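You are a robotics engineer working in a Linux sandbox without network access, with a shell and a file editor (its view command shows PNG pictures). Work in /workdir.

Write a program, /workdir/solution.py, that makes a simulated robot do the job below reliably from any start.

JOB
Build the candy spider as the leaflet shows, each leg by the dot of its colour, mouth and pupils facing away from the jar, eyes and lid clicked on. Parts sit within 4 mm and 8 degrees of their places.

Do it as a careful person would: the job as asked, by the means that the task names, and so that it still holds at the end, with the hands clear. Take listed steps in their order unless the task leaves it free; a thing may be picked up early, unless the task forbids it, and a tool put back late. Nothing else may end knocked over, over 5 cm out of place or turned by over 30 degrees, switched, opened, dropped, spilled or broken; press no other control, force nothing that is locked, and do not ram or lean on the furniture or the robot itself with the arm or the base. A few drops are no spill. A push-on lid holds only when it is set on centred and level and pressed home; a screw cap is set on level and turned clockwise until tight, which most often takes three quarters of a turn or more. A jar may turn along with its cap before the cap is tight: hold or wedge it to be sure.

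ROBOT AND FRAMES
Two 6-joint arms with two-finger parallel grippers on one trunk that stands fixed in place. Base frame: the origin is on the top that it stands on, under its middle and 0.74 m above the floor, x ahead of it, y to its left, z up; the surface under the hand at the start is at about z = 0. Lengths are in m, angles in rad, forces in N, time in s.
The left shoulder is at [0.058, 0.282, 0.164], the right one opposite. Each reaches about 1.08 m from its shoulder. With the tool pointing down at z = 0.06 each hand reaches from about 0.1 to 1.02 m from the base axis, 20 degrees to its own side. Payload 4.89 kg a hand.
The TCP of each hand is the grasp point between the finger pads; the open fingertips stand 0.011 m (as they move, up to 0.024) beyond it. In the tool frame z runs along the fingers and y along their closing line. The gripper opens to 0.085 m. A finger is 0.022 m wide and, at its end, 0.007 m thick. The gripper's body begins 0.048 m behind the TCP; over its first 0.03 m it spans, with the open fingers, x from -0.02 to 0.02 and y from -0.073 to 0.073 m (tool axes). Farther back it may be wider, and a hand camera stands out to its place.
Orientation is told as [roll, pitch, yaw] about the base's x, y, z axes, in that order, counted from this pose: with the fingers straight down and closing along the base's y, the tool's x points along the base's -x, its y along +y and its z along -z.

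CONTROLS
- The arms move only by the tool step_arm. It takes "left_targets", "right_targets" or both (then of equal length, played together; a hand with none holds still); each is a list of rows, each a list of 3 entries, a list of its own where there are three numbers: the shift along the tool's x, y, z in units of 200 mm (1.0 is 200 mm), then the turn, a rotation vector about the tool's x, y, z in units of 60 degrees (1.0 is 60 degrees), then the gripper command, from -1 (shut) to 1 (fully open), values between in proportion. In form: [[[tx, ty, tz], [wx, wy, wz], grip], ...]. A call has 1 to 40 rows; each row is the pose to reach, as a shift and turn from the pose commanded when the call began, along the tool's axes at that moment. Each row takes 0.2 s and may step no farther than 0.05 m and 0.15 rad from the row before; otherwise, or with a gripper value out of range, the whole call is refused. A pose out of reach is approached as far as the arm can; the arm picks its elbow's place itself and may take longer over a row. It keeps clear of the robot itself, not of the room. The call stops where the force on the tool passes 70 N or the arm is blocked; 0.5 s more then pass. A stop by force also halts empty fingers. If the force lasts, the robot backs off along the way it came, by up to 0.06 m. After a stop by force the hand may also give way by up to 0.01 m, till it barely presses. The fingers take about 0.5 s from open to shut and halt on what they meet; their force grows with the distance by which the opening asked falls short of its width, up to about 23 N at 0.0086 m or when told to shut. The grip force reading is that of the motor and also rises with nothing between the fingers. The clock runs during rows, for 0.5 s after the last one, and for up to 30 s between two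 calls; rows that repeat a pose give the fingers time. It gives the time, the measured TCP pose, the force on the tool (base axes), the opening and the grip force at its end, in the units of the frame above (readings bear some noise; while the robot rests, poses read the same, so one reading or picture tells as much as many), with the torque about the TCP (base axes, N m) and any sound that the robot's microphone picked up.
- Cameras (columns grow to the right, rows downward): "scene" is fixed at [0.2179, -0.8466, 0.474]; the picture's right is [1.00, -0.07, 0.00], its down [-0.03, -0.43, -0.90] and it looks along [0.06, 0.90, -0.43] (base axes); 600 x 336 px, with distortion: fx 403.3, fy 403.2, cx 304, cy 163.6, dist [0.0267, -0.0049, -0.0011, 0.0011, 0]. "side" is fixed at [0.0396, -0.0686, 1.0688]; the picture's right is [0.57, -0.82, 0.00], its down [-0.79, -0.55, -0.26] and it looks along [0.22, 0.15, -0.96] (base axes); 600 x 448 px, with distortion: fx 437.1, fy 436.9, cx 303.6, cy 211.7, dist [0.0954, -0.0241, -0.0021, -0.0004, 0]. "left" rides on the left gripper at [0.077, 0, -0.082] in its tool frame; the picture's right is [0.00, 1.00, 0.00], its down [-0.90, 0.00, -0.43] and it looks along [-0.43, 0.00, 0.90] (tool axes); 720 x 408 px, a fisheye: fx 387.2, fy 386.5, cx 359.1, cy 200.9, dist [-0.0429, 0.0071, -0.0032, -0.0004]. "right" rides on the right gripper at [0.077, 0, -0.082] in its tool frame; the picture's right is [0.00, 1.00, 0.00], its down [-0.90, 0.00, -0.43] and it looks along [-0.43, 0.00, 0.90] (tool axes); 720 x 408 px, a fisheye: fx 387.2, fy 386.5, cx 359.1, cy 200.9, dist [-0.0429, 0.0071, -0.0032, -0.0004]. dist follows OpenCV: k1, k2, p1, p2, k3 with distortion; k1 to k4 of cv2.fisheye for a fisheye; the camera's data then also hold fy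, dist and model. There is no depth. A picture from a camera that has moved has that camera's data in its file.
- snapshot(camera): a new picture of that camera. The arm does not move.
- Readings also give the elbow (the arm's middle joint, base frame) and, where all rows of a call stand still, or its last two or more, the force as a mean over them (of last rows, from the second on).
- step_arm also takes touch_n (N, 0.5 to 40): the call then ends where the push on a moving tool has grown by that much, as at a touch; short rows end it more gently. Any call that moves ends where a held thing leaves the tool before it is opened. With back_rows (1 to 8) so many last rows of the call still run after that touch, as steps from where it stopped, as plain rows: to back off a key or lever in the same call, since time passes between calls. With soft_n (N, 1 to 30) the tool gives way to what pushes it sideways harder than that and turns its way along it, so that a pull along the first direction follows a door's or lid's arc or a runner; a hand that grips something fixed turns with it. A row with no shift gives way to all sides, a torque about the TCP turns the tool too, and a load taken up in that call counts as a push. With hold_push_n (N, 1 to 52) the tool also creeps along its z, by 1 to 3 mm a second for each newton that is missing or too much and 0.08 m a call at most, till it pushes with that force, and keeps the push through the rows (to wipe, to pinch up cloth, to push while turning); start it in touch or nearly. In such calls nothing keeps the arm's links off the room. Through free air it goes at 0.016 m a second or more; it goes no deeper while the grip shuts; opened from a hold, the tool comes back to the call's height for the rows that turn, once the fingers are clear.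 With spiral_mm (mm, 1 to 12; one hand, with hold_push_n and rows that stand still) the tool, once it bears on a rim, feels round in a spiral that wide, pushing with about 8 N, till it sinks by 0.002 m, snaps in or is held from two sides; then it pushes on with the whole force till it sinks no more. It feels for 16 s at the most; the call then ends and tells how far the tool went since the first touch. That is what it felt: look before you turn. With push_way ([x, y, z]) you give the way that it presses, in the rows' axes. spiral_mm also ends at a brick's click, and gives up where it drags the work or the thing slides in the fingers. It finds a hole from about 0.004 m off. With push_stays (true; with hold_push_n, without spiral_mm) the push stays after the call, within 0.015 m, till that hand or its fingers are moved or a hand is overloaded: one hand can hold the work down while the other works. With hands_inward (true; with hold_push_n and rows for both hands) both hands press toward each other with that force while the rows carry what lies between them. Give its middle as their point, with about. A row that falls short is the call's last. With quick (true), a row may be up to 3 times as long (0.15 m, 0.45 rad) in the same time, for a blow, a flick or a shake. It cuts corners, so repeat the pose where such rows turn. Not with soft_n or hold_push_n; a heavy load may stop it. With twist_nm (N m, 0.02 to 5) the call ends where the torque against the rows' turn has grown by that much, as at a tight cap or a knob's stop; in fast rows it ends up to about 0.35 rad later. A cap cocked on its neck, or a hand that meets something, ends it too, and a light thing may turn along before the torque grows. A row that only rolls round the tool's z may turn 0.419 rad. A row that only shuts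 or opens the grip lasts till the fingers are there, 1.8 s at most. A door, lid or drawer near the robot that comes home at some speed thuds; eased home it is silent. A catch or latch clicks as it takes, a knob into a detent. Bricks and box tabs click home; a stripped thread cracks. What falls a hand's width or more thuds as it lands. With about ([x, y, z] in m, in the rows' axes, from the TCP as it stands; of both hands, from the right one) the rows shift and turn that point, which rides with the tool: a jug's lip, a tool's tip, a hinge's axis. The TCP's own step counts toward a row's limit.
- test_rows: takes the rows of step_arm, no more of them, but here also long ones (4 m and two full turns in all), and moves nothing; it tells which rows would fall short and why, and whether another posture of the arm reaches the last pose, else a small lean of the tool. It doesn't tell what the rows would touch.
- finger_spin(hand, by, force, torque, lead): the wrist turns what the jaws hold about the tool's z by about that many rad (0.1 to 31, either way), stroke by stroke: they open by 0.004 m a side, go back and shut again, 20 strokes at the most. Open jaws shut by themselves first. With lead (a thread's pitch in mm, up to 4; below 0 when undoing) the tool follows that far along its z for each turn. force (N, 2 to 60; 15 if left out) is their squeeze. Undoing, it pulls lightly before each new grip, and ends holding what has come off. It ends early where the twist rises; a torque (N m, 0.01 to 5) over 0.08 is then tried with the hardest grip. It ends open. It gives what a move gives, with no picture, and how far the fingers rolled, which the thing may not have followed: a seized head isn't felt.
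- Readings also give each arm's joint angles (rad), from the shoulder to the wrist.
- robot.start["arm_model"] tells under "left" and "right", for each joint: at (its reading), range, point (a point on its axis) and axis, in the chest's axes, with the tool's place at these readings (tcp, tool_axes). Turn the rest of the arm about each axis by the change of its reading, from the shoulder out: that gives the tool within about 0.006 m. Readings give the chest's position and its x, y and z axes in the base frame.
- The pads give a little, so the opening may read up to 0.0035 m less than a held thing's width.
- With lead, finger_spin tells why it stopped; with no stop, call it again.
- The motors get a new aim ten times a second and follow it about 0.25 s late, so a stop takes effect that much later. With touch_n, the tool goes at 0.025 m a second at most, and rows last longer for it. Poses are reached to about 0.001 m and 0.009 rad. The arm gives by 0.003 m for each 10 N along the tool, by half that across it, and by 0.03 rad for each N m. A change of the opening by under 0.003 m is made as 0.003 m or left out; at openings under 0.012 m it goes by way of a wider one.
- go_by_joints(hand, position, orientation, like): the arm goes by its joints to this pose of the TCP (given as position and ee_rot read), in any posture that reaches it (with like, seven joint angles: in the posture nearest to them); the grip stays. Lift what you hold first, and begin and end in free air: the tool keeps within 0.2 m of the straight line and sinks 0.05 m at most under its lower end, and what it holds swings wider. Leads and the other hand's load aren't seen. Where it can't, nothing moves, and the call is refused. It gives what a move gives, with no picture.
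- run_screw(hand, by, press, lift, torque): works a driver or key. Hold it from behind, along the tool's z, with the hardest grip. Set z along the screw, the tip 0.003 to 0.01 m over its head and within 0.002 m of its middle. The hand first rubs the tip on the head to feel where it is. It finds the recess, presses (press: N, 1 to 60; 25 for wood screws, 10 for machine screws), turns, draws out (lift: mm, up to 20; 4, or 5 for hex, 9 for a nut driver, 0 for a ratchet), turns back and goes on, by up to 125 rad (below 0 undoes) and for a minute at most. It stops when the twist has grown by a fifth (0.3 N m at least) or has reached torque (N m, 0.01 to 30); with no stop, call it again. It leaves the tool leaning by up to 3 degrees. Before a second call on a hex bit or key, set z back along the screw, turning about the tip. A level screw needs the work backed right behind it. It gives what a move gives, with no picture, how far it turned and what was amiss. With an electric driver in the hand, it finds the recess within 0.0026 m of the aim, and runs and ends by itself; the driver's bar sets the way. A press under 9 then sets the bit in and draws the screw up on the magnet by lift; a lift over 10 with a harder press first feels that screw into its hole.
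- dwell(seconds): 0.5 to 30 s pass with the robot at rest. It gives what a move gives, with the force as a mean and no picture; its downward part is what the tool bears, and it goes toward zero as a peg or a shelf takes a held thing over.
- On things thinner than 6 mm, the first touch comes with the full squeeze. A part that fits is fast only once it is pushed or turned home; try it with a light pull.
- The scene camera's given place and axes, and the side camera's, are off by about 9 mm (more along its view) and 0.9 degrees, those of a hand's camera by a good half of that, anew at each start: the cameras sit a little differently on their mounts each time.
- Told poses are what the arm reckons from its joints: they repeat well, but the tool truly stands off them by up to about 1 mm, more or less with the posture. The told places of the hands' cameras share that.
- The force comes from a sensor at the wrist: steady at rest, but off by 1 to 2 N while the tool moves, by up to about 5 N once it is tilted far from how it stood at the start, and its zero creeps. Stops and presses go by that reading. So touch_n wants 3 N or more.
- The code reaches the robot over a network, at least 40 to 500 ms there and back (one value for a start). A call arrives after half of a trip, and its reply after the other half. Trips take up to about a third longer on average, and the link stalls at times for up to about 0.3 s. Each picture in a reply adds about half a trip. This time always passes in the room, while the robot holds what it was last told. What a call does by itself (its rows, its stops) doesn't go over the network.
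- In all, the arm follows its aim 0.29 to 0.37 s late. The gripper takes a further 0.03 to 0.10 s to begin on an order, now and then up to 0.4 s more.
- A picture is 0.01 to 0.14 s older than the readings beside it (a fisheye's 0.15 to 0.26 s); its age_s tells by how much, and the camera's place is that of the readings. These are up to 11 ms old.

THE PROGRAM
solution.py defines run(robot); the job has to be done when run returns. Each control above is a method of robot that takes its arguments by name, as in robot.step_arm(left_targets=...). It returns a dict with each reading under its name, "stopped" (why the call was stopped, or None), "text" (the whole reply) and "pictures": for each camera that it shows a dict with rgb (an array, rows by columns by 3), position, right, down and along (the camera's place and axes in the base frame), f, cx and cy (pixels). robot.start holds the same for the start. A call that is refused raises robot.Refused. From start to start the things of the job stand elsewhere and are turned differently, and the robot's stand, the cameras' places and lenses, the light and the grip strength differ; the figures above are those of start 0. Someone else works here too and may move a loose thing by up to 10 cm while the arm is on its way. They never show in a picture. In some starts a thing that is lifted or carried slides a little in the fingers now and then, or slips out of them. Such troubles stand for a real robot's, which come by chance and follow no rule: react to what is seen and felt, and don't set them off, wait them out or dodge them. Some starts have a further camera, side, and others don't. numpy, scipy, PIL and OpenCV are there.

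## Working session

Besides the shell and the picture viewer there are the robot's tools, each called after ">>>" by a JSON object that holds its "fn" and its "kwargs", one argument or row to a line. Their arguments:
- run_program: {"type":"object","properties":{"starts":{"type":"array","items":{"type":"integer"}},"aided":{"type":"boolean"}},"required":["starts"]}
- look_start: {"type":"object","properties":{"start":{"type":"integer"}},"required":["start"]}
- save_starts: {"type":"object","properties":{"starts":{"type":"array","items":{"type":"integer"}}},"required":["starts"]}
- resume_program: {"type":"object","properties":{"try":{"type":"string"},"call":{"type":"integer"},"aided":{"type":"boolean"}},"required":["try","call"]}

Start 0 reads:
time: 0.0
left_position: [0.4866, 0.2792, 0.3381]
left_ee_rot: [0.0, 0.0, 0.0]
left_ft_force: [0.0, 0.0, 0.0]
left_torque: [0.0, 0.0, 0.0]
left_grip_width: 0.0853
left_gripper_force: 0.0
left_joint angles: [0.016, -0.148, 0.0, 1.73, 1.581, 1.571, 0.016]
left_elbow: [-0.0028, 0.414, 0.584]
right_position: [0.5934, -0.1492, 0.306]
right_ee_rot: [0.0, 0.0, 0.0]
right_ft_force: [0.0, 0.0, 0.0]
right_torque: [0.0, 0.0, 0.0]
right_grip_width: 0.0853
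right_gripper_force: 0.2
right_joint angles: [0.244, 0.218, 0.0, 1.431, 1.649, 1.571, 0.244]
right_elbow: [0.1482, -0.391, 0.579]
chest position: [0.0002, 0.0, 0.164]
chest axes: [[1.0, 0.0, 0.0], [0.0, 1.0, 0.0], [0.0, 0.0, 1.0]]
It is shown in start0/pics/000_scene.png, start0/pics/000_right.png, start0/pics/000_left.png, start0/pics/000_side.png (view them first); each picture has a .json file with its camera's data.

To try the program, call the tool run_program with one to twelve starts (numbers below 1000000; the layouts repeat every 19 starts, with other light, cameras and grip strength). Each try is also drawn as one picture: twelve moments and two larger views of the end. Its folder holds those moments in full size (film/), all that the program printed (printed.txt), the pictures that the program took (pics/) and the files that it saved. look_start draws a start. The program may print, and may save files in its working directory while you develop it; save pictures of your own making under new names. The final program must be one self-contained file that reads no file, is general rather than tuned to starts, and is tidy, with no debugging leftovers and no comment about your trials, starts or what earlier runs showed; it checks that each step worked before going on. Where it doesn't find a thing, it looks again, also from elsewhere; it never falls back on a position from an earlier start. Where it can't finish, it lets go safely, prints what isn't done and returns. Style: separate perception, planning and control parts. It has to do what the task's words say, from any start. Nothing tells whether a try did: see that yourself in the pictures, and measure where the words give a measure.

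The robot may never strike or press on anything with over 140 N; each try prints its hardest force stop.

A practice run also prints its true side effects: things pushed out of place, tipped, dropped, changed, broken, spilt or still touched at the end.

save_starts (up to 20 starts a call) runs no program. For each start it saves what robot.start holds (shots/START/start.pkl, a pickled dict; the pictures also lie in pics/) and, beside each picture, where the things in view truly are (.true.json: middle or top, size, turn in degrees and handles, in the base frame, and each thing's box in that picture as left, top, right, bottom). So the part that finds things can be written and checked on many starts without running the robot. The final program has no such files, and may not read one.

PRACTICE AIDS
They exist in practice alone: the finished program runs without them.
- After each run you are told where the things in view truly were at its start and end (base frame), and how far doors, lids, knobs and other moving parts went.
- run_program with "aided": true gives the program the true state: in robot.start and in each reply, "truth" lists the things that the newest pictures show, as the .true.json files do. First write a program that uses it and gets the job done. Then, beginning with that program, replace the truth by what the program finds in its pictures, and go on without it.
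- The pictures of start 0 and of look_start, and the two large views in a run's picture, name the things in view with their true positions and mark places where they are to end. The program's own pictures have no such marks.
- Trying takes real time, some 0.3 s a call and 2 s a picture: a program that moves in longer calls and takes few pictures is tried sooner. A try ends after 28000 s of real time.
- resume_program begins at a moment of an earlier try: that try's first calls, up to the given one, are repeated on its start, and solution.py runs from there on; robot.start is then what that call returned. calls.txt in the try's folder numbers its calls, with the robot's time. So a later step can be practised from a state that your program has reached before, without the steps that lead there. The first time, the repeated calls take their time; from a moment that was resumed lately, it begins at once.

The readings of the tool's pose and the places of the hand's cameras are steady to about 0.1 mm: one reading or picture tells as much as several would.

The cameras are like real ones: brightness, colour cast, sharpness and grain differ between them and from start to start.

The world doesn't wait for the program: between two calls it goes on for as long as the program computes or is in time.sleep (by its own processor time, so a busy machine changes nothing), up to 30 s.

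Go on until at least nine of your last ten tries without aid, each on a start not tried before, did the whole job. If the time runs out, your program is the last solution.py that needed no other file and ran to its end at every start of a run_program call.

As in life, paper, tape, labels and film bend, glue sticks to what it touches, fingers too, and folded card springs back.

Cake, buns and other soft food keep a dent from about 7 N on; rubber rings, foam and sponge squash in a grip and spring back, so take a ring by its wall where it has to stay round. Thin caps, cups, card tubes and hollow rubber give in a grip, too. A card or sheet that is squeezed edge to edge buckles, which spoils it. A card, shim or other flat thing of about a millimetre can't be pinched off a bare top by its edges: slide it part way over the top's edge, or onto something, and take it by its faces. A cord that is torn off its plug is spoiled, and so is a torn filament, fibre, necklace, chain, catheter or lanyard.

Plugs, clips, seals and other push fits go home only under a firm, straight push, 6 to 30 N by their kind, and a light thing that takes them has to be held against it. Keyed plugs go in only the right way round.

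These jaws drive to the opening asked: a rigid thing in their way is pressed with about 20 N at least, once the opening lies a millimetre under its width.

```bash
cd /workdir && ls -laR . | head -60 && for f in start0/pics/*.json; do echo $f; cat $f; echo; done; nproc; free -g; python3 -c "import cv2, scipy, numpy, sys; print(cv2.__version__, scipy.__version__, numpy.__version__, sys.version)"
```

```text
.:
total 16
drwxr-xr-x  4 agent agent 4096 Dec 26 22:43 .
drwxr-xr-x 22 root  root  4096 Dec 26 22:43 ..
drwxr-xr-x  2 agent agent 4096 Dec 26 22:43 pics
drwxr-xr-x  3 agent agent 4096 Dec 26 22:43 start0

./pics:
total 8
drwxr-xr-x 2 agent agent 4096 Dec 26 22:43 .
drwxr-xr-x 4 agent agent 4096 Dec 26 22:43 ..

./start0:
total 12
drwxr-xr-x 3 agent agent 4096 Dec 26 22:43 .
drwxr-xr-x 4 agent agent 4096 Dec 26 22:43 ..
drwxr-xr-x 2 agent agent 4096 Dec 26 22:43 pics

./start0/pics:
total 1452
drwxr-xr-x 2 agent agent   4096 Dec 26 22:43 .
drwxr-xr-x 3 agent agent   4096 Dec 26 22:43 ..
-rw-r--r-- 1 agent agent    274 Jan  1  1970 000_left.json
-rw-r--r-- 1 agent agent 359567 Jan  1  1970 000_left.png
-rw-r--r-- 1 agent agent    272 Jan  1  1970 000_right.json
-rw-r--r-- 1 agent agent 403560 Jan  1  1970 000_right.png
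-rw-r--r-- 1 agent agent    273 Jan  1  1970 000_scene.json
-rw-r--r-- 1 agent agent 313755 Jan  1  1970 000_scene.png
-rw-r--r-- 1 agent agent    279 Jan  1  1970 000_side.json
-rw-r--r-- 1 agent agent 378671 Jan  1  1970 000_side.png
start0/pics/000_left.json
{"position": [0.4094, 0.2792, 0.4191], "right": [-0.0012, 1.0, -0.0002], "down": [0.9021, 0.0012, 0.4316], "along": [0.4316, 0.0003, -0.9021], "f": 387.2, "cx": 359.1, "cy": 200.9, "fy": 386.5, "dist": [-0.0429, 0.0071, -0.0032, -0.0004], "model": "fisheye", "age_s": 0.227}
start0/pics/000_right.json
{"position": [0.5157, -0.1498, 0.3871], "right": [-0.0012, 1.0, -0.0], "down": [0.9022, 0.0011, 0.4312], "along": [0.4312, 0.0005, -0.9022], "f": 387.2, "cx": 359.1, "cy": 200.9, "fy": 386.5, "dist": [-0.0429, 0.0071, -0.0032, -0.0004], "model": "fisheye", "age_s": 0.185}
start0/pics/000_scene.json
{"position": [0.2179, -0.8466, 0.474], "right": [0.9974, -0.0715, 0.0], "down": [-0.0308, -0.4299, -0.9023], "along": [0.0645, 0.9, -0.431], "f": 403.3, "cx": 304.0, "cy": 163.6, "fy": 403.2, "dist": [0.0267, -0.0049, -0.0011, 0.0011, 0], "model": "radial", "age_s": 0.041}
start0/pics/000_side.json
{"position": [0.0396, -0.0686, 1.0688], "right": [0.5697, -0.8218, 0.0], "down": [-0.7929, -0.5497, -0.2632], "along": [0.2163, 0.1499, -0.9647], "f": 437.1, "cx": 303.6, "cy": 211.7, "fy": 436.9, "dist": [0.0954, -0.0241, -0.0021, -0.0004, 0], "model": "radial", "age_s": 0.054}
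2
               total        used        free      shared  buff/cache   available
Mem:               3           0           3           0           0           3
Swap:              0           0           0
4.12.0 1.16.1 2.3.5 3.13.15 (main, Aug  5 2026, 12:25:43) [GCC 15.3.0]
```

View /workdir/start0/pics/000_scene.png

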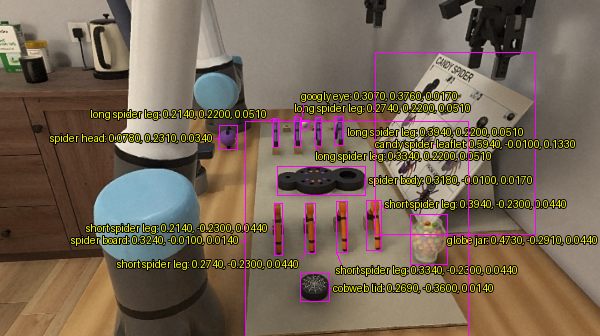

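View /workdir/start0/pics/000_right.png

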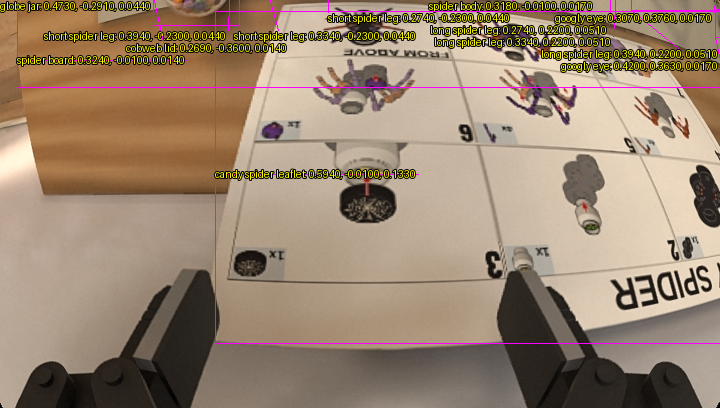

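View /workdir/start0/pics/000_left.png

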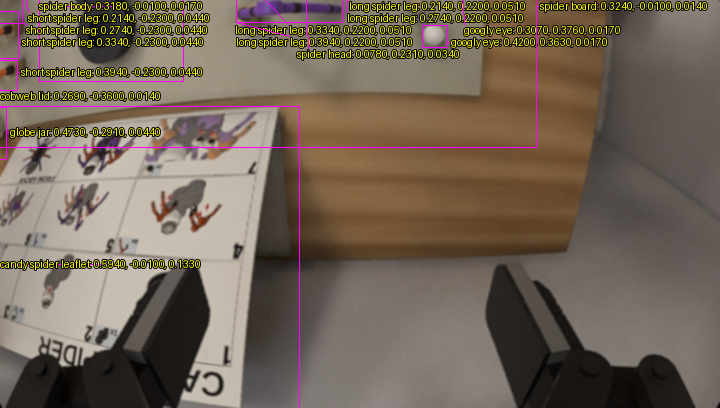

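View /workdir/start0/pics/000_side.png

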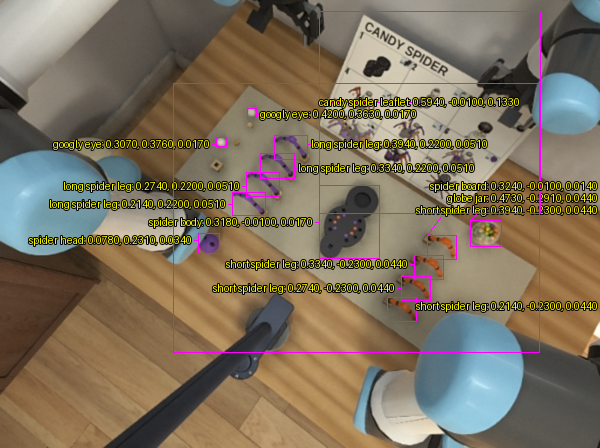

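>>> {"fn": "save_starts", "kwargs": {
  "starts": [0,1,2,3,4,5,6,7,8,9,10,11,12,13,14,15,16,17,18]
}}

```text
shots/0: start.pkl, pics/000_scene.true.json, pics/000_right.true.json, pics/000_left.true.json, pics/000_side.true.json
shots/1: start.pkl, pics/000_scene.true.json, pics/000_right.true.json, pics/000_left.true.json, pics/000_side.true.json
shots/2: start.pkl, pics/000_scene.true.json, pics/000_right.true.json, pics/000_left.true.json, pics/000_side.true.json
shots/3: start.pkl, pics/000_scene.true.json, pics/000_right.true.json, pics/000_left.true.json, pics/000_side.true.json
shots/4: start.pkl, pics/000_scene.true.json, pics/000_right.true.json, pics/000_left.true.json, pics/000_side.true.json
shots/5: start.pkl, pics/000_scene.true.json, pics/000_right.true.json, pics/000_left.true.json, pics/000_side.true.json
shots/6: start.pkl, pics/000_scene.true.json, pics/000_right.true.json, pics/000_left.true.json, pics/000_side.true.json
shots/7: start.pkl, pics/000_scene.true.json, pics/000_right.true.json, pics/000_left.true.json, pics/000_side.true.json
shots/8: start.pkl, pics/000_scene.true.json, pics/000_right.true.json, pics/000_left.true.json, pics/000_side.true.json
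shots/9: start.pkl, pics/000_scene.true.json, pics/000_right.true.json, pics/000_left.true.json, pics/000_side.true.json
shots/10: start.pkl, pics/000_scene.true.json, pics/000_right.true.json, pics/000_left.true.json, pics/000_side.true.json
shots/11: start.pkl, pics/000_scene.true.json, pics/000_right.true.json, pics/000_left.true.json, pics/000_side.true.json
shots/12: start.pkl, pics/000_scene.true.json, pics/000_right.true.json, pics/000_left.true.json, pics/000_side.true.json
shots/13: start.pkl, pics/000_scene.true.json, pics/000_right.true.json, pics/000_left.true.json, pics/000_side.true.json
shots/14: start.pkl, pics/000_scene.true.json, pics/000_right.true.json, pics/000_left.true.json, pics/000_side.true.json
shots/15: start.pkl, pics/000_scene.true.json, pics/000_right.true.json, pics/000_left.true.json, pics/000_side.true.json
shots/16: start.pkl, pics/000_scene.true.json, pics/000_right.true.json, pics/000_left.true.json, pics/000_side.true.json
shots/17: start.pkl, pics/000_scene.true.json, pics/000_right.true.json, pics/000_left.true.json, pics/000_side.true.json
shots/18: start.pkl, pics/000_scene.true.json, pics/000_right.true.json, pics/000_left.true.json, pics/000_side.true.json
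```

```bash
cd /workdir && ls -R shots/0 shots/1; cat shots/0/pics/000_scene.true.json; echo; python3 -c "
import pickle
s=pickle.load(open('shots/0/start.pkl','rb'))
for k,v in s.items():
    if k=='pictures':
        for c,p in v.items(): print(c,{kk:(vv if kk!='rgb' else vv.shape) for kk,vv in p.items()})
    else: print(k,repr(v))
"
```

```text
shots/0:
pics
start.pkl

shots/0/pics:
000_left.json
000_left.png
000_left.true.json
000_right.json
000_right.png
000_right.true.json
000_scene.json
000_scene.png
000_scene.true.json
000_side.json
000_side.png
000_side.true.json

shots/1:
pics
start.pkl

shots/1/pics:
000_left.json
000_left.png
000_left.true.json
000_right.json
000_right.png
000_right.true.json
000_scene.json
000_scene.png
000_scene.true.json
000_side.json
000_side.png
000_side.true.json
{"time_s": 0.0, "things": [{"name": "spider body", "centre": [0.318, -0.01, 0.017], "size": [0.102, 0.207, 0.022], "yaw": -90.0, "tilt": 0, "foot_top_z": [0.006, 0.028], "box": [277, 166, 365, 195]}, {"name": "long spider leg", "centre": [0.214, 0.22, 0.051], "size": [0.104, 0.014, 0.092], "yaw": 90.0, "tilt": 0, "foot_top_z": [0.004, 0.097], "box": [273, 118, 278, 147]}, {"name": "short spider leg", "centre": [0.214, -0.23, 0.044], "size": [0.084, 0.014, 0.079], "yaw": -90.0, "tilt": 0, "foot_top_z": [0.004, 0.084], "box": [274, 203, 282, 255]}, {"name": "short spider leg", "centre": [0.274, -0.23, 0.044], "size": [0.084, 0.014, 0.079], "yaw": -90.0, "tilt": 0, "foot_top_z": [0.004, 0.084], "box": [305, 203, 315, 253]}, {"name": "long spider leg", "centre": [0.274, 0.22, 0.051], "size": [0.104, 0.014, 0.092], "yaw": 90.0, "tilt": 0, "foot_top_z": [0.004, 0.097], "box": [294, 117, 300, 146]}, {"name": "long spider leg", "centre": [0.334, 0.22, 0.051], "size": [0.104, 0.014,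 0.092], "yaw": 90.0, "tilt": 0, "foot_top_z": [0.004, 0.097], "box": [315, 117, 321, 146]}, {"name": "short spider leg", "centre": [0.334, -0.23, 0.044], "size": [0.084, 0.014, 0.079], "yaw": -90.0, "tilt": 0, "foot_top_z": [0.004, 0.084], "box": [336, 201, 347, 252]}, {"name": "short spider leg", "centre": [0.394, -0.23, 0.044], "size": [0.084, 0.014, 0.079], "yaw": -90.0, "tilt": 0, "foot_top_z": [0.004, 0.084], "box": [366, 200, 381, 250]}, {"name": "long spider leg", "centre": [0.394, 0.22, 0.051], "size": [0.104, 0.014, 0.092], "yaw": 90.0, "tilt": 0, "foot_top_z": [0.004, 0.097], "box": [334, 116, 343, 145]}, {"name": "spider head", "centre": [0.078, 0.231, 0.034], "size": [0.048, 0.048, 0.068], "yaw": 85.0, "tilt": 0, "foot_top_z": [0.0, 0.068], "box": [219, 125, 237, 149]}, {"name": "globe jar", "centre": [0.473, -0.291, 0.044], "size": [0.058, 0.058, 0.076], "yaw": 74.0, "tilt": 0, "foot_top_z": [0.006, 0.082], "box": [410, 214, 447, 264]}, {"name": "googly eye", "centre": [0.307, 0.376, 0.017], "size": [0.022, 0.022, 0.022], "yaw": 139.0, "tilt": 0, "foot_top_z": [0.006, 0.028], "box": [301, 120, 308, 128]}, {"name": "googly eye", "centre": [0.42, 0.363, 0.017], "size": [0.022, 0.022, 0.022], "yaw": 137.0, "tilt": 0, "foot_top_z": [0.006, 0.028]}, {"name": "cobweb lid", "centre": [0.269, -0.36, 0.014], "size": [0.046, 0.046, 0.015], "yaw": -90.0, "tilt": 0, "foot_top_z": [0.006, 0.021], "box": [300, 273, 329, 301]}, {"name": "candy spider leaflet", "centre": [0.594, -0.01, 0.133], "size": [0.42, 0.193, 0.265], "yaw": -90.0, "tilt": 0, "foot_top_z": [0.0, 0.265], "box": [375, 52, 535, 234]}, {"name": "spider board", "centre": [0.324, -0.01, 0.014], "size": [0.86, 0.32, 0.028], "yaw": -90.0, "tilt": 0, "foot_top_z": [0.0, 0.028], "box": [245, 121, 468, 338]}]}
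stopped None
text 'time: 0.0\nleft_position: [0.4866, 0.2792, 0.3381]\nleft_ee_rot: [0.0, 0.0, 0.0]\nleft_ft_force: [0.0, 0.0, 0.0]\nleft_torque: [0.0, 0.0, 0.0]\nleft_grip_width: 0.0853\nleft_gripper_force: 0.0\nleft_joint angles: [0.016, -0.148, 0.0, 1.73, 1.581, 1.571, 0.016]\nleft_elbow: [-0.0028, 0.414, 0.584]\nright_position: [0.5934, -0.1492, 0.306]\nright_ee_rot: [0.0, 0.0, 0.0]\nright_ft_force: [0.0, 0.0, 0.0]\nright_torque: [0.0, 0.0, 0.0]\nright_grip_width: 0.0853\nright_gripper_force: 0.2\nright_joint angles: [0.244, 0.218, 0.0, 1.431, 1.649, 1.571, 0.244]\nright_elbow: [0.1482, -0.391, 0.579]\nchest position: [0.0002, 0.0, 0.164]\nchest axes: [[1.0, 0.0, 0.0], [0.0, 1.0, 0.0], [0.0, 0.0, 1.0]]'
time 0.0
left_position [0.4866, 0.2792, 0.3381]
left_ee_rot [0.0, 0.0, 0.0]
left_ft_force [0.0, 0.0, 0.0]
left_torque [0.0, 0.0, 0.0]
left_grip_width 0.0853
left_gripper_force 0.0
left_joint angles [0.016, -0.148, 0.0, 1.73, 1.581, 1.571, 0.016]
left_elbow [-0.0028, 0.414, 0.584]
right_position [0.5934, -0.1492, 0.306]
right_ee_rot [0.0, 0.0, 0.0]
right_ft_force [0.0, 0.0, 0.0]
right_torque [0.0, 0.0, 0.0]
right_grip_width 0.0853
right_gripper_force 0.2
right_joint angles [0.244, 0.218, 0.0, 1.431, 1.649, 1.571, 0.244]
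right_elbow [0.1482, -0.391, 0.579]
chest position [0.0002, 0.0, 0.164]
chest axes [[1.0, 0.0, 0.0], [0.0, 1.0, 0.0], [0.0, 0.0, 1.0]]
scene {'position': array([ 0.2179, -0.8466,  0.474 ]), 'right': array([ 0.9974, -0.0715,  0.    ]), 'down': array([-0.0308, -0.4299, -0.9023]), 'along': array([ 0.0645,  0.9   , -0.431 ]), 'f': 403.3, 'cx': 304.0, 'cy': 163.6, 'fy': 403.2, 'dist': array([ 0.0267, -0.0049, -0.0011,  0.0011,  0.    ]), 'model': 'radial', 'age_s': 0.041, 'rgb': (336, 600, 3)}
right {'position': array([ 0.5157, -0.1498,  0.3871]), 'right': array([-0.0012,  1.    , -0.    ]), 'down': array([0.9022, 0.0011, 0.4312]), 'along': array([ 4.312e-01,  5.000e-04, -9.022e-01]), 'f': 387.2, 'cx': 359.1, 'cy': 200.9, 'fy': 386.5, 'dist': array([-0.0429,  0.0071, -0.0032, -0.0004]), 'model': 'fisheye', 'age_s': 0.185, 'rgb': (408, 720, 3)}
left {'position': array([0.4094, 0.2792, 0.4191]), 'right': array([-1.2e-03,  1.0e+00, -2.0e-04]), 'down': array([0.9021, 0.0012, 0.4316]), 'along': array([ 4.316e-01,  3.000e-04, -9.021e-01]), 'f': 387.2, 'cx': 359.1, 'cy': 200.9, 'fy': 386.5, 'dist': array([-0.0429,  0.0071, -0.0032, -0.0004]), 'model': 'fisheye', 'age_s': 0.227, 'rgb': (408, 720, 3)}
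side {'position': array([ 0.0396, -0.0686,  1.0688]), 'right': array([ 0.5697, -0.8218,  0.    ]), 'down': array([-0.7929, -0.5497, -0.2632]), 'along': array([ 0.2163,  0.1499, -0.9647]), 'f': 437.1, 'cx': 303.6, 'cy': 211.7, 'fy': 436.9, 'dist': array([ 0.0954, -0.0241, -0.0021, -0.0004,  0.    ]), 'model': 'radial', 'age_s': 0.054, 'rgb': (448, 600, 3)}
arm_model {'left': {'at': [0.01588, -0.14888, 0.0, 1.73032, 1.58162, 1.57045, 0.01623], 'range': [[-2.96706, 2.96706], [-1.65806, 1.95477], [0.0, 0.0], [0.03491, 2.86234], [-1.15192, 4.76475], [-2.96706, 2.96706], [-3.05433, 3.05433]], 'point': [[0.06, 0.42, 0.0], [0.0578, 0.282, 0.0], [0.0578, 0.282, 0.0], [-0.0031, 0.414, 0.4203], [0.3888, 0.4078, 0.4162], [0.3868, 0.2808, 0.4162], [0.4868, 0.2792, 0.3162]], 'axis': [[0.0, 0.0, -1.0], [0.0159, 0.9999, 0.0], [0.0, 0.0, 0.0], [0.0159, 0.9999, 0.0], [-0.0159, -0.9999, 0.0], [0.9999, -0.0159, 0.0002], [-0.0002, 0.0003, 1.0]], 'slides': [False, False, False, False, False, False, False], 'tcp': [0.4868, 0.2791, 0.1741], 'tool_axes': [[-1.0, -0.0003, -0.0002], [-0.0003, 1.0, -0.0003], [0.0002, -0.0003, -1.0]]}, 'right': {'at': [0.24382, 0.21886, 0.0, 1.43047, 1.64881, 1.57062, 0.24347], 'range': [[-2.96706, 2.96706], [-1.65806, 1.95477], [0.0, 0.0], [0.03491, 2.86234], [-1.15192, 4.76475], [-2.96706, 2.96706], [-3.05433, 3.05433]], 'point': [[0.06, -0.42, 0.0], [0.0267, -0.2861, 0.0], [0.0267, -0.2861, 0.0], [0.1479, -0.3909, 0.4149], [0.5271, -0.2966, 0.3841], [0.4964, -0.1734, 0.3841], [0.5934, -0.1492, 0.2841]], 'axis': [[0.0, 0.0, 1.0], [-0.2414, 0.9704, 0.0], [0.0, 0.0, 0.0], [-0.2414, 0.9704, 0.0], [0.2414, -0.9704, 0.0], [-0.9704, -0.2414, 0.0005], [-0.0005, 0.0, -1.0]], 'slides': [False, False, False, False, False, False, False], 'tcp': [0.5934, -0.1492, 0.142], 'tool_axes':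 [[-1.0, -0.0003, 0.0005], [-0.0003, 1.0, 0.0], [-0.0005, 0.0, -1.0]]}}
```

```bash
cd /workdir && python3 -c "
import json,glob,pickle
for i in range(19):
    T={}
    for f in sorted(glob.glob(f'shots/{i}/pics/*.true.json')):
        for t in json.load(open(f))['things']:
            T[(t['name'],tuple(t['centre']))]=t
    s=pickle.load(open(f'shots/{i}/start.pkl','rb'))
    print('==',i, list(s['pictures']), s['left_position'],s['right_position'],s['left_ee_rot'],s['right_ee_rot'],s['chest position'], s['pictures']['scene']['position'])
    for k,t in sorted(T.items()):
        print('   ',t['name'],t['centre'],t['size'],t['yaw'],t['tilt'],t['foot_top_z'], {k:v for k,v in t.items() if k not in ('name','centre','size','yaw','tilt','foot_top_z','box')} or '')
" > layouts.txt; head -150 layouts.txt
```

```text
== 0 ['scene', 'right', 'left', 'side'] [0.4866, 0.2792, 0.3381] [0.5934, -0.1492, 0.306] [0.0, 0.0, 0.0] [0.0, 0.0, 0.0] [0.0002, 0.0, 0.164] [ 0.2179 -0.8466  0.474 ]
    candy spider leaflet [0.594, -0.01, 0.133] [0.42, 0.193, 0.265] -90.0 0 [0.0, 0.265] 
    cobweb lid [0.269, -0.36, 0.014] [0.046, 0.046, 0.015] -90.0 0 [0.006, 0.021] 
    globe jar [0.473, -0.291, 0.044] [0.058, 0.058, 0.076] 74.0 0 [0.006, 0.082] 
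    googly eye [0.307, 0.376, 0.017] [0.022, 0.022, 0.022] 139.0 0 [0.006, 0.028] 
    googly eye [0.42, 0.363, 0.017] [0.022, 0.022, 0.022] 137.0 0 [0.006, 0.028] 
    long spider leg [0.214, 0.22, 0.051] [0.104, 0.014, 0.092] 90.0 0 [0.004, 0.097] 
    long spider leg [0.274, 0.22, 0.051] [0.104, 0.014, 0.092] 90.0 0 [0.004, 0.097] 
    long spider leg [0.334, 0.22, 0.051] [0.104, 0.014, 0.092] 90.0 0 [0.004, 0.097] 
    long spider leg [0.394, 0.22, 0.051] [0.104, 0.014, 0.092] 90.0 0 [0.004, 0.097] 
    short spider leg [0.214, -0.23, 0.044] [0.084, 0.014, 0.079] -90.0 0 [0.004, 0.084] 
    short spider leg [0.274, -0.23, 0.044] [0.084, 0.014, 0.079] -90.0 0 [0.004, 0.084] 
    short spider leg [0.334, -0.23, 0.044] [0.084, 0.014, 0.079] -90.0 0 [0.004, 0.084] 
    short spider leg [0.394, -0.23, 0.044] [0.084, 0.014, 0.079] -90.0 0 [0.004, 0.084] 
    spider board [0.324, -0.01, 0.014] [0.86, 0.32, 0.028] -90.0 0 [0.0, 0.028] 
    spider body [0.318, -0.01, 0.017] [0.102, 0.207, 0.022] -90.0 0 [0.006, 0.028] 
    spider head [0.078, 0.231, 0.034] [0.048, 0.048, 0.068] 85.0 0 [0.0, 0.068] 
== 1 ['scene', 'right', 'left', 'side'] [0.5598, 0.2805, 0.3416] [0.6527, -0.1987, 0.2639] [0.0, 0.0, 0.0] [0.002, 0.002, 0.002] [0.0, 0.0001, 0.1642] [0.0996 0.8681 0.3538]
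    candy spider leaflet [0.644, -0.01, 0.133] [0.42, 0.193, 0.265] -90.0 0 [0.0, 0.265] 
    cobweb lid [0.338, -0.415, 0.014] [0.046, 0.046, 0.015] 50.0 0 [0.006, 0.021] 
    globe jar [0.514, -0.291, 0.044] [0.058, 0.058, 0.076] 14.0 0 [0.006, 0.082] 
    googly eye [0.39, 0.412, 0.017] [0.022, 0.022, 0.022] 73.0 0 [0.006, 0.028] 
    googly eye [0.531, 0.327, 0.017] [0.022, 0.022, 0.022] 179.0 0 [0.006, 0.028] 
    long spider leg [0.264, 0.22, 0.051] [0.104, 0.014, 0.092] 90.0 0 [0.004, 0.097] 
    long spider leg [0.324, 0.22, 0.051] [0.104, 0.014, 0.092] 90.0 0 [0.004, 0.097] 
    long spider leg [0.384, 0.22, 0.051] [0.104, 0.014, 0.092] 90.0 0 [0.004, 0.097] 
    long spider leg [0.444, 0.22, 0.051] [0.104, 0.014, 0.092] 90.0 0 [0.004, 0.097] 
    short spider leg [0.264, -0.23, 0.044] [0.084, 0.014, 0.079] -90.0 0 [0.004, 0.084] 
    short spider leg [0.324, -0.23, 0.044] [0.084, 0.014, 0.079] -90.0 0 [0.004, 0.084] 
    short spider leg [0.384, -0.23, 0.044] [0.084, 0.014, 0.079] -90.0 0 [0.004, 0.084] 
    short spider leg [0.444, -0.23, 0.044] [0.084, 0.014, 0.079] -90.0 0 [0.004, 0.084] 
    spider board [0.374, -0.01, 0.014] [0.86, 0.32, 0.028] -90.0 0 [0.0, 0.028] 
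    spider body [0.368, -0.01, 0.017] [0.102, 0.207, 0.022] -90.0 0 [0.006, 0.028] 
    spider head [0.222, 0.32, 0.04] [0.048, 0.048, 0.068] 91.0 0 [0.006, 0.074] 
== 2 ['scene', 'right', 'left', 'side'] [0.5462, 0.1278, 0.3601] [0.5958, -0.4331, 0.3603] [0.0, 0.0, 0.0] [0.0, 0.0, 0.0] [-0.0, 0.0002, 0.1639] [0.4673 0.7056 0.5516]
    candy spider leaflet [0.594, -0.11, 0.133] [0.42, 0.193, 0.265] -90.0 0 [0.0, 0.265] 
    cobweb lid [0.242, -0.446, 0.014] [0.046, 0.046, 0.015] -143.0 0 [0.006, 0.021] 
    globe jar [0.395, -0.496, 0.044] [0.058, 0.058, 0.076] 125.0 0 [0.006, 0.082] 
    googly eye [0.352, 0.208, 0.017] [0.022, 0.022, 0.022] -130.0 0 [0.006, 0.028] 
    googly eye [0.482, 0.159, 0.017] [0.022, 0.022, 0.022] 65.0 0 [0.006, 0.028] 
    long spider leg [0.214, 0.12, 0.051] [0.104, 0.014, 0.092] 90.0 0 [0.004, 0.097] 
    long spider leg [0.274, 0.12, 0.051] [0.104, 0.014, 0.092] 90.0 0 [0.004, 0.097] 
    long spider leg [0.334, 0.12, 0.051] [0.104, 0.014, 0.092] 90.0 0 [0.004, 0.097] 
    long spider leg [0.394, 0.12, 0.051] [0.104, 0.014, 0.092] 90.0 0 [0.004, 0.097] 
    short spider leg [0.214, -0.33, 0.044] [0.084, 0.014, 0.079] -90.0 0 [0.004, 0.084] 
    short spider leg [0.274, -0.33, 0.044] [0.084, 0.014, 0.079] -90.0 0 [0.004, 0.084] 
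    short spider leg [0.334, -0.33, 0.044] [0.084, 0.014, 0.079] -90.0 0 [0.004, 0.084] 
    short spider leg [0.394, -0.33, 0.044] [0.084, 0.014, 0.079] -90.0 0 [0.004, 0.084] 
    spider body [0.318, -0.11, 0.017] [0.102, 0.207, 0.022] -90.0 0 [0.006, 0.028] 
    spider head [0.277, 0.256, 0.04] [0.048, 0.048, 0.068] -80.0 0 [0.006, 0.074] 
== 3 ['scene', 'right', 'left', 'side'] [0.5221, 0.2045, 0.2534] [0.5041, -0.2461, 0.3387] [0.0, 0.0, 0.0] [0.0, 0.0, 0.0] [-0.0001, 0.0001, 0.164] [0.0478 0.7783 0.5569]
    candy spider leaflet [0.594, -0.06, 0.133] [0.42, 0.193, 0.265] -90.0 0 [0.0, 0.265] 
    cobweb lid [0.265, -0.436, 0.014] [0.046, 0.046, 0.015] 14.0 0 [0.006, 0.021] 
    globe jar [0.415, -0.442, 0.044] [0.058, 0.058, 0.076] -108.0 0 [0.006, 0.082] 
    googly eye [0.344, 0.342, 0.017] [0.022, 0.022, 0.022] 132.0 0 [0.006, 0.028] 
    googly eye [0.457, 0.323, 0.017] [0.022, 0.022, 0.022] -97.0 0 [0.006, 0.028] 
    long spider leg [0.214, 0.17, 0.051] [0.104, 0.014, 0.092] 90.0 0 [0.004, 0.097] 
    long spider leg [0.274, 0.17, 0.051] [0.104, 0.014, 0.092] 90.0 0 [0.004, 0.097] 
    long spider leg [0.334, 0.17, 0.051] [0.104, 0.014, 0.092] 90.0 0 [0.004, 0.097] 
    long spider leg [0.394, 0.17, 0.051] [0.104, 0.014, 0.092] 90.0 0 [0.004, 0.097] 
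    short spider leg [0.214, -0.28, 0.044] [0.084, 0.014, 0.079] -90.0 0 [0.004, 0.084] 
    short spider leg [0.274, -0.28, 0.044] [0.084, 0.014, 0.079] -90.0 0 [0.004, 0.084] 
    short spider leg [0.334, -0.28, 0.044] [0.084, 0.014, 0.079] -90.0 0 [0.004, 0.084] 
    short spider leg [0.394, -0.28, 0.044] [0.084, 0.014, 0.079] -90.0 0 [0.004, 0.084] 
    spider board [0.324, -0.06, 0.014] [0.86, 0.32, 0.028] -90.0 0 [0.0, 0.028] 
    spider body [0.318, -0.06, 0.017] [0.102, 0.207, 0.022] -90.0 0 [0.006, 0.028] 
    spider head [0.153, 0.25, 0.034] [0.048, 0.048, 0.068] -41.0 0 [0.0, 0.068] 
== 4 ['scene', 'right', 'left', 'side'] [0.5711, 0.2479, 0.255] [0.5844, -0.2314, 0.2969] [0.0, 0.0, 0.0] [0.0, 0.0, 0.0] [0.0001, 0.0001, 0.1641] [0.0551 0.7981 0.4323]
    candy spider leaflet [0.644, -0.06, 0.133] [0.42, 0.193, 0.265] -90.0 0 [0.0, 0.265] 
    cobweb lid [0.298, -0.391, 0.014] [0.046, 0.046, 0.015] 50.0 0 [0.006, 0.021] 
    globe jar [0.461, -0.44, 0.044] [0.058, 0.058, 0.076] 28.0 0 [0.006, 0.082] 
    googly eye [0.367, 0.313, 0.017] [0.022, 0.022, 0.022] 47.0 0 [0.006, 0.028] 
    googly eye [0.507, 0.348, 0.017] [0.022, 0.022, 0.022] 90.0 0 [0.006, 0.028] 
    long spider leg [0.264, 0.17, 0.051] [0.104, 0.014, 0.092] 90.0 0 [0.004, 0.097] 
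    long spider leg [0.324, 0.17, 0.051] [0.104, 0.014, 0.092] 90.0 0 [0.004, 0.097] 
    long spider leg [0.384, 0.17, 0.051] [0.104, 0.014, 0.092] 90.0 0 [0.004, 0.097] 
    long spider leg [0.444, 0.17, 0.051] [0.104, 0.014, 0.092] 90.0 0 [0.004, 0.097] 
    short spider leg [0.264, -0.28, 0.044] [0.084, 0.014, 0.079] -90.0 0 [0.004, 0.084] 
    short spider leg [0.324, -0.28, 0.044] [0.084, 0.014, 0.079] -90.0 0 [0.004, 0.084] 
    short spider leg [0.384, -0.28, 0.044] [0.084, 0.014, 0.079] -90.0 0 [0.004, 0.084] 
    short spider leg [0.444, -0.28, 0.044] [0.084, 0.014, 0.079] -90.0 0 [0.004, 0.084] 
    spider board [0.374, -0.06, 0.014] [0.86, 0.32, 0.028] -90.0 0 [0.0, 0.028] 
    spider body [0.368, -0.06, 0.017] [0.102, 0.207, 0.022] -90.0 0 [0.006, 0.028] 
    spider head [0.232, 0.293, 0.029] [0.048, 0.048, 0.068] -100.0 103 [-0.003, 0.061] 
== 5 ['scene', 'right', 'left', 'side'] [0.5313, 0.1803, 0.3592] [0.5259, -0.1948, 0.3099] [0.0, 0.0, 0.0] [0.002, 0.0, 0.0] [-0.0001, 0.0001, 0.164] [-0.037  -0.8907  0.5153]
    candy spider leaflet [0.594, -0.06, 0.133] [0.42, 0.193, 0.265] -90.0 0 [0.0, 0.265] 
    cobweb lid [0.286, -0.484, 0.014] [0.046, 0.046, 0.015] -9.0 0 [0.006, 0.021] 
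    globe jar [0.445, -0.439, 0.044] [0.058, 0.058, 0.076] -103.0 0 [0.006, 0.082] 
    googly eye [0.305, 0.306, 0.017] [0.022, 0.022, 0.022] -117.0 0 [0.006, 0.028] 
    googly eye [0.387, 0.363, 0.017] [0.022, 0.022, 0.022] 51.0 0 [0.006, 0.028] 
    long spider leg [0.214, 0.17, 0.051] [0.104, 0.014, 0.092] 90.0 0 [0.004, 0.097] 
    long spider leg [0.274, 0.17, 0.051] [0.104, 0.014, 0.092] 90.0 0 [0.004, 0.097] 
    long spider leg [0.334, 0.17, 0.051] [0.104, 0.014, 0.092] 90.0 0 [0.004, 0.097] 
    long spider leg [0.394, 0.17, 0.051] [0.104, 0.014, 0.092] 90.0 0 [0.004, 0.097] 
    short spider leg [0.214, -0.28, 0.044] [0.084, 0.014, 0.079] -90.0 0 [0.004, 0.084] 
    short spider leg [0.274, -0.28, 0.044] [0.084, 0.014, 0.079] -90.0 0 [0.004, 0.084] 
    short spider leg [0.334, -0.28, 0.044] [0.084, 0.014, 0.079] -90.0 0 [0.004, 0.084] 
    short spider leg [0.394, -0.28, 0.044] [0.084, 0.014, 0.079] -90.0 0 [0.004, 0.084] 
    spider board [0.324, -0.06, 0.014] [0.86, 0.32, 0.028] -90.0 0 [0.0, 0.028] 
    spider body [0.318, -0.06, 0.017] [0.102, 0.207, 0.022] -90.0 0 [0.006, 0.028] 
    spider head [0.202, 0.322, 0.04] [0.048, 0.048, 0.068] -100.0 0 [0.006, 0.074] 
== 6 ['scene', 'right', 'left', 'side'] [0.5059, 0.243, 0.28] [0.5787, -0.1875, 0.2504] [0.0, 0.0, 0.0] [0.0, 0.0, 0.0] [0.0, -0.0001, 0.164] [0.049  0.8276 0.4776]
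    candy spider leaflet [0.644, -0.01, 0.133] [0.42, 0.193, 0.265] -90.0 0 [0.0, 0.265] 
    cobweb lid [0.329, -0.419, 0.014] [0.046, 0.046, 0.015] -177.0 0 [0.006, 0.021] 
    globe jar [0.518, -0.314, 0.044] [0.058, 0.058, 0.076] 123.0 0 [0.006, 0.082] 
    googly eye [0.384, 0.32, 0.017] [0.022, 0.022, 0.022] -134.0 0 [0.006, 0.028] 
    googly eye [0.498, 0.249, 0.017] [0.022, 0.022, 0.022] -107.0 0 [0.006, 0.028] 
    long spider leg [0.264, 0.22, 0.051] [0.104, 0.014, 0.092] 90.0 0 [0.004, 0.097] 
    long spider leg [0.324, 0.22, 0.051] [0.104, 0.014, 0.092] 90.0 0 [0.004, 0.097] 
    long spider leg [0.384, 0.22, 0.051] [0.104, 0.014, 0.092] 90.0 0 [0.004, 0.097] 
    long spider leg [0.444, 0.22, 0.051] [0.104, 0.014, 0.092] 90.0 0 [0.004, 0.097] 
    short spider leg [0.264, -0.23, 0.044] [0.084, 0.014, 0.079] -90.0 0 [0.004, 0.084] 
    short spider leg [0.324, -0.23, 0.044] [0.084, 0.014, 0.079] -90.0 0 [0.004, 0.084] 
    short spider leg [0.384, -0.23, 0.044] [0.084, 0.014, 0.079] -90.0 0 [0.004, 0.084] 
    short spider leg [0.444, -0.23, 0.044] [0.084, 0.014, 0.079] -90.0 0 [0.004, 0.084] 
    spider board [0.374, -0.01, 0.014] [0.86, 0.32, 0.028] -90.0 0 [0.0, 0.028] 
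    spider body [0.368, -0.01, 0.017] [0.102, 0.207, 0.022] -90.0 0 [0.006, 0.028] 
    spider head [0.203, 0.344, 0.034] [0.048, 0.048, 0.068] -54.0 0 [0.0, 0.068] 
== 7 ['scene', 'right', 'left', 'side'] [0.5828, 0.3777, 0.3488] [0.5959, -0.1562, 0.3215] [0.0, 0.0, 0.0] [0.0, 0.002, -0.002] [0.0001, 0.0001, 0.1639] [-0.0794 -0.8252  0.5538]
    candy spider leaflet [0.644, -0.01, 0.133] [0.42, 0.193, 0.265] -90.0 0 [0.0, 0.265] 
    cobweb lid [0.306, -0.429, 0.014] [0.046, 0.046, 0.015] 55.0 0 [0.006, 0.021] 
    globe jar [0.504, -0.349, 0.044] [0.058, 0.058, 0.076] 130.0 0 [0.006, 0.082] 
    googly eye [0.396, 0.412, 0.017] [0.022, 0.022, 0.022] -23.0 0 [0.006, 0.028] 
    googly eye [0.491, 0.328, 0.017] [0.022, 0.022, 0.022] 132.0 0 [0.006, 0.028] 
    long spider leg [0.264, 0.22, 0.051] [0.104, 0.014, 0.092] 90.0 0 [0.004, 0.097] 
    long spider leg [0.324, 0.22, 0.051] [0.104, 0.014, 0.092] 90.0 0 [0.004, 0.097] 
    long spider leg [0.384, 0.22, 0.051] [0.104, 0.014, 0.092] 90.0 0 [0.004, 0.097] 
    long spider leg [0.444, 0.22, 0.051] [0.104, 0.014, 0.092] 90.0 0 [0.004, 0.097] 
    short spider leg [0.264, -0.23, 0.044] [0.084, 0.014, 0.079] -90.0 0 [0.004, 0.084] 
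    short spider leg [0.324, -0.23, 0.044] [0.084, 0.014, 0.079] -90.0 0 [0.004, 0.084] 
    short spider leg [0.384, -0.23, 0.044] [0.084, 0.014, 0.079] -90.0 0 [0.004, 0.084] 
    short spider leg [0.444, -0.23, 0.044] [0.084, 0.014, 0.079] -90.0 0 [0.004, 0.084] 
    spider board [0.374, -0.01, 0.014] [0.86, 0.32, 0.028] -90.0 0 [0.0, 0.028] 
    spider body [0.368, -0.01, 0.017] [0.102, 0.207, 0.022] -90.0 0 [0.006, 0.028] 
    spider head [0.223, 0.354, 0.04] [0.048, 0.048, 0.068] 61.0 0 [0.006, 0.074] 
== 8 ['scene', 'right', 'left', 'side'] [0.53, 0.2698, 0.3468] [0.5483, -0.1203, 0.2585] [0.0, 0.0, 0.0] [0.0, 0.0, 0.0] [-0.0001, -0.0, 0.1642] [0.6156 0.9201 0.3698]
    candy spider leaflet [0.646, -0.05, 0.133] [0.42, 0.193, 0.265] -90.0 0 [0.0, 0.265] 
    cobweb lid [0.284, -0.345, 0.014] [0.046, 0.046, 0.015] -90.0 0 [0.006, 0.021] 
    globe jar [0.483, -0.412, 0.044] [0.058, 0.058, 0.076] 6.0 0 [0.006, 0.082] 
    googly eye [0.412, 0.416, 0.017] [0.022, 0.022, 0.022] -179.0 0 [0.006, 0.028] 
    googly eye [0.493, 0.477, 0.011] [0.022, 0.022, 0.022] -156.0 77 [-0.006, 0.029] 
    long spider leg [0.264, 0.22, 0.051] [0.104, 0.014, 0.092] 90.0 0 [0.004, 0.097] 
    long spider leg [0.324, 0.22, 0.051] [0.104, 0.014, 0.092] 90.0 0 [0.004, 0.097] 
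    long spider leg [0.384, 0.22, 0.051] [0.104, 0.014, 0.092] 90.0 0 [0.004, 0.097] 
    long spider leg [0.444, 0.22, 0.051] [0.104, 0.014, 0.092] 90.0 0 [0.004, 0.097] 
    short spider leg [0.264, -0.23, 0.044] [0.084, 0.014, 0.079] -90.0 0 [0.004, 0.084] 
    short spider leg [0.324, -0.23, 0.044] [0.084, 0.014, 0.079] -90.0 0 [0.004, 0.084] 
    short spider leg [0.384, -0.23, 0.044] [0.084, 0.014, 0.079] -90.0 0 [0.004, 0.084] 
    short spider leg [0.444, -0.23, 0.044] [0.084, 0.014, 0.079] -90.0 0 [0.004, 0.084] 
    spider board [0.374, -0.01, 0.014] [0.86, 0.32, 0.028] -90.0 0 [0.0, 0.028] 
```

```bash
cd /workdir && mkdir -p v && python3 -c "
import cv2,numpy as np
for cam in ['scene','side']:
  for part in range(2):
    ims=[]
    for i in range(part*9,part*9+9):
        im=cv2.imread(f'shots/{i}/pics/000_{cam}.png')
        im=cv2.resize(im,(600,im.shape[0]))
        cv2.putText(im,str(i),(5,25),0,1,(0,0,255),2)
        ims.append(im)
    h=max(i.shape[0] for i in ims)
    ims=[np.pad(i,((0,h-i.shape[0]),(0,0),(0,0))) for i in ims]
    cv2.imwrite(f'v/{cam}{part}.png',np.vstack([np.hstack(ims[r*3:r*3+3]) for r in range(3)]))
"
```

```text
(no output)
```

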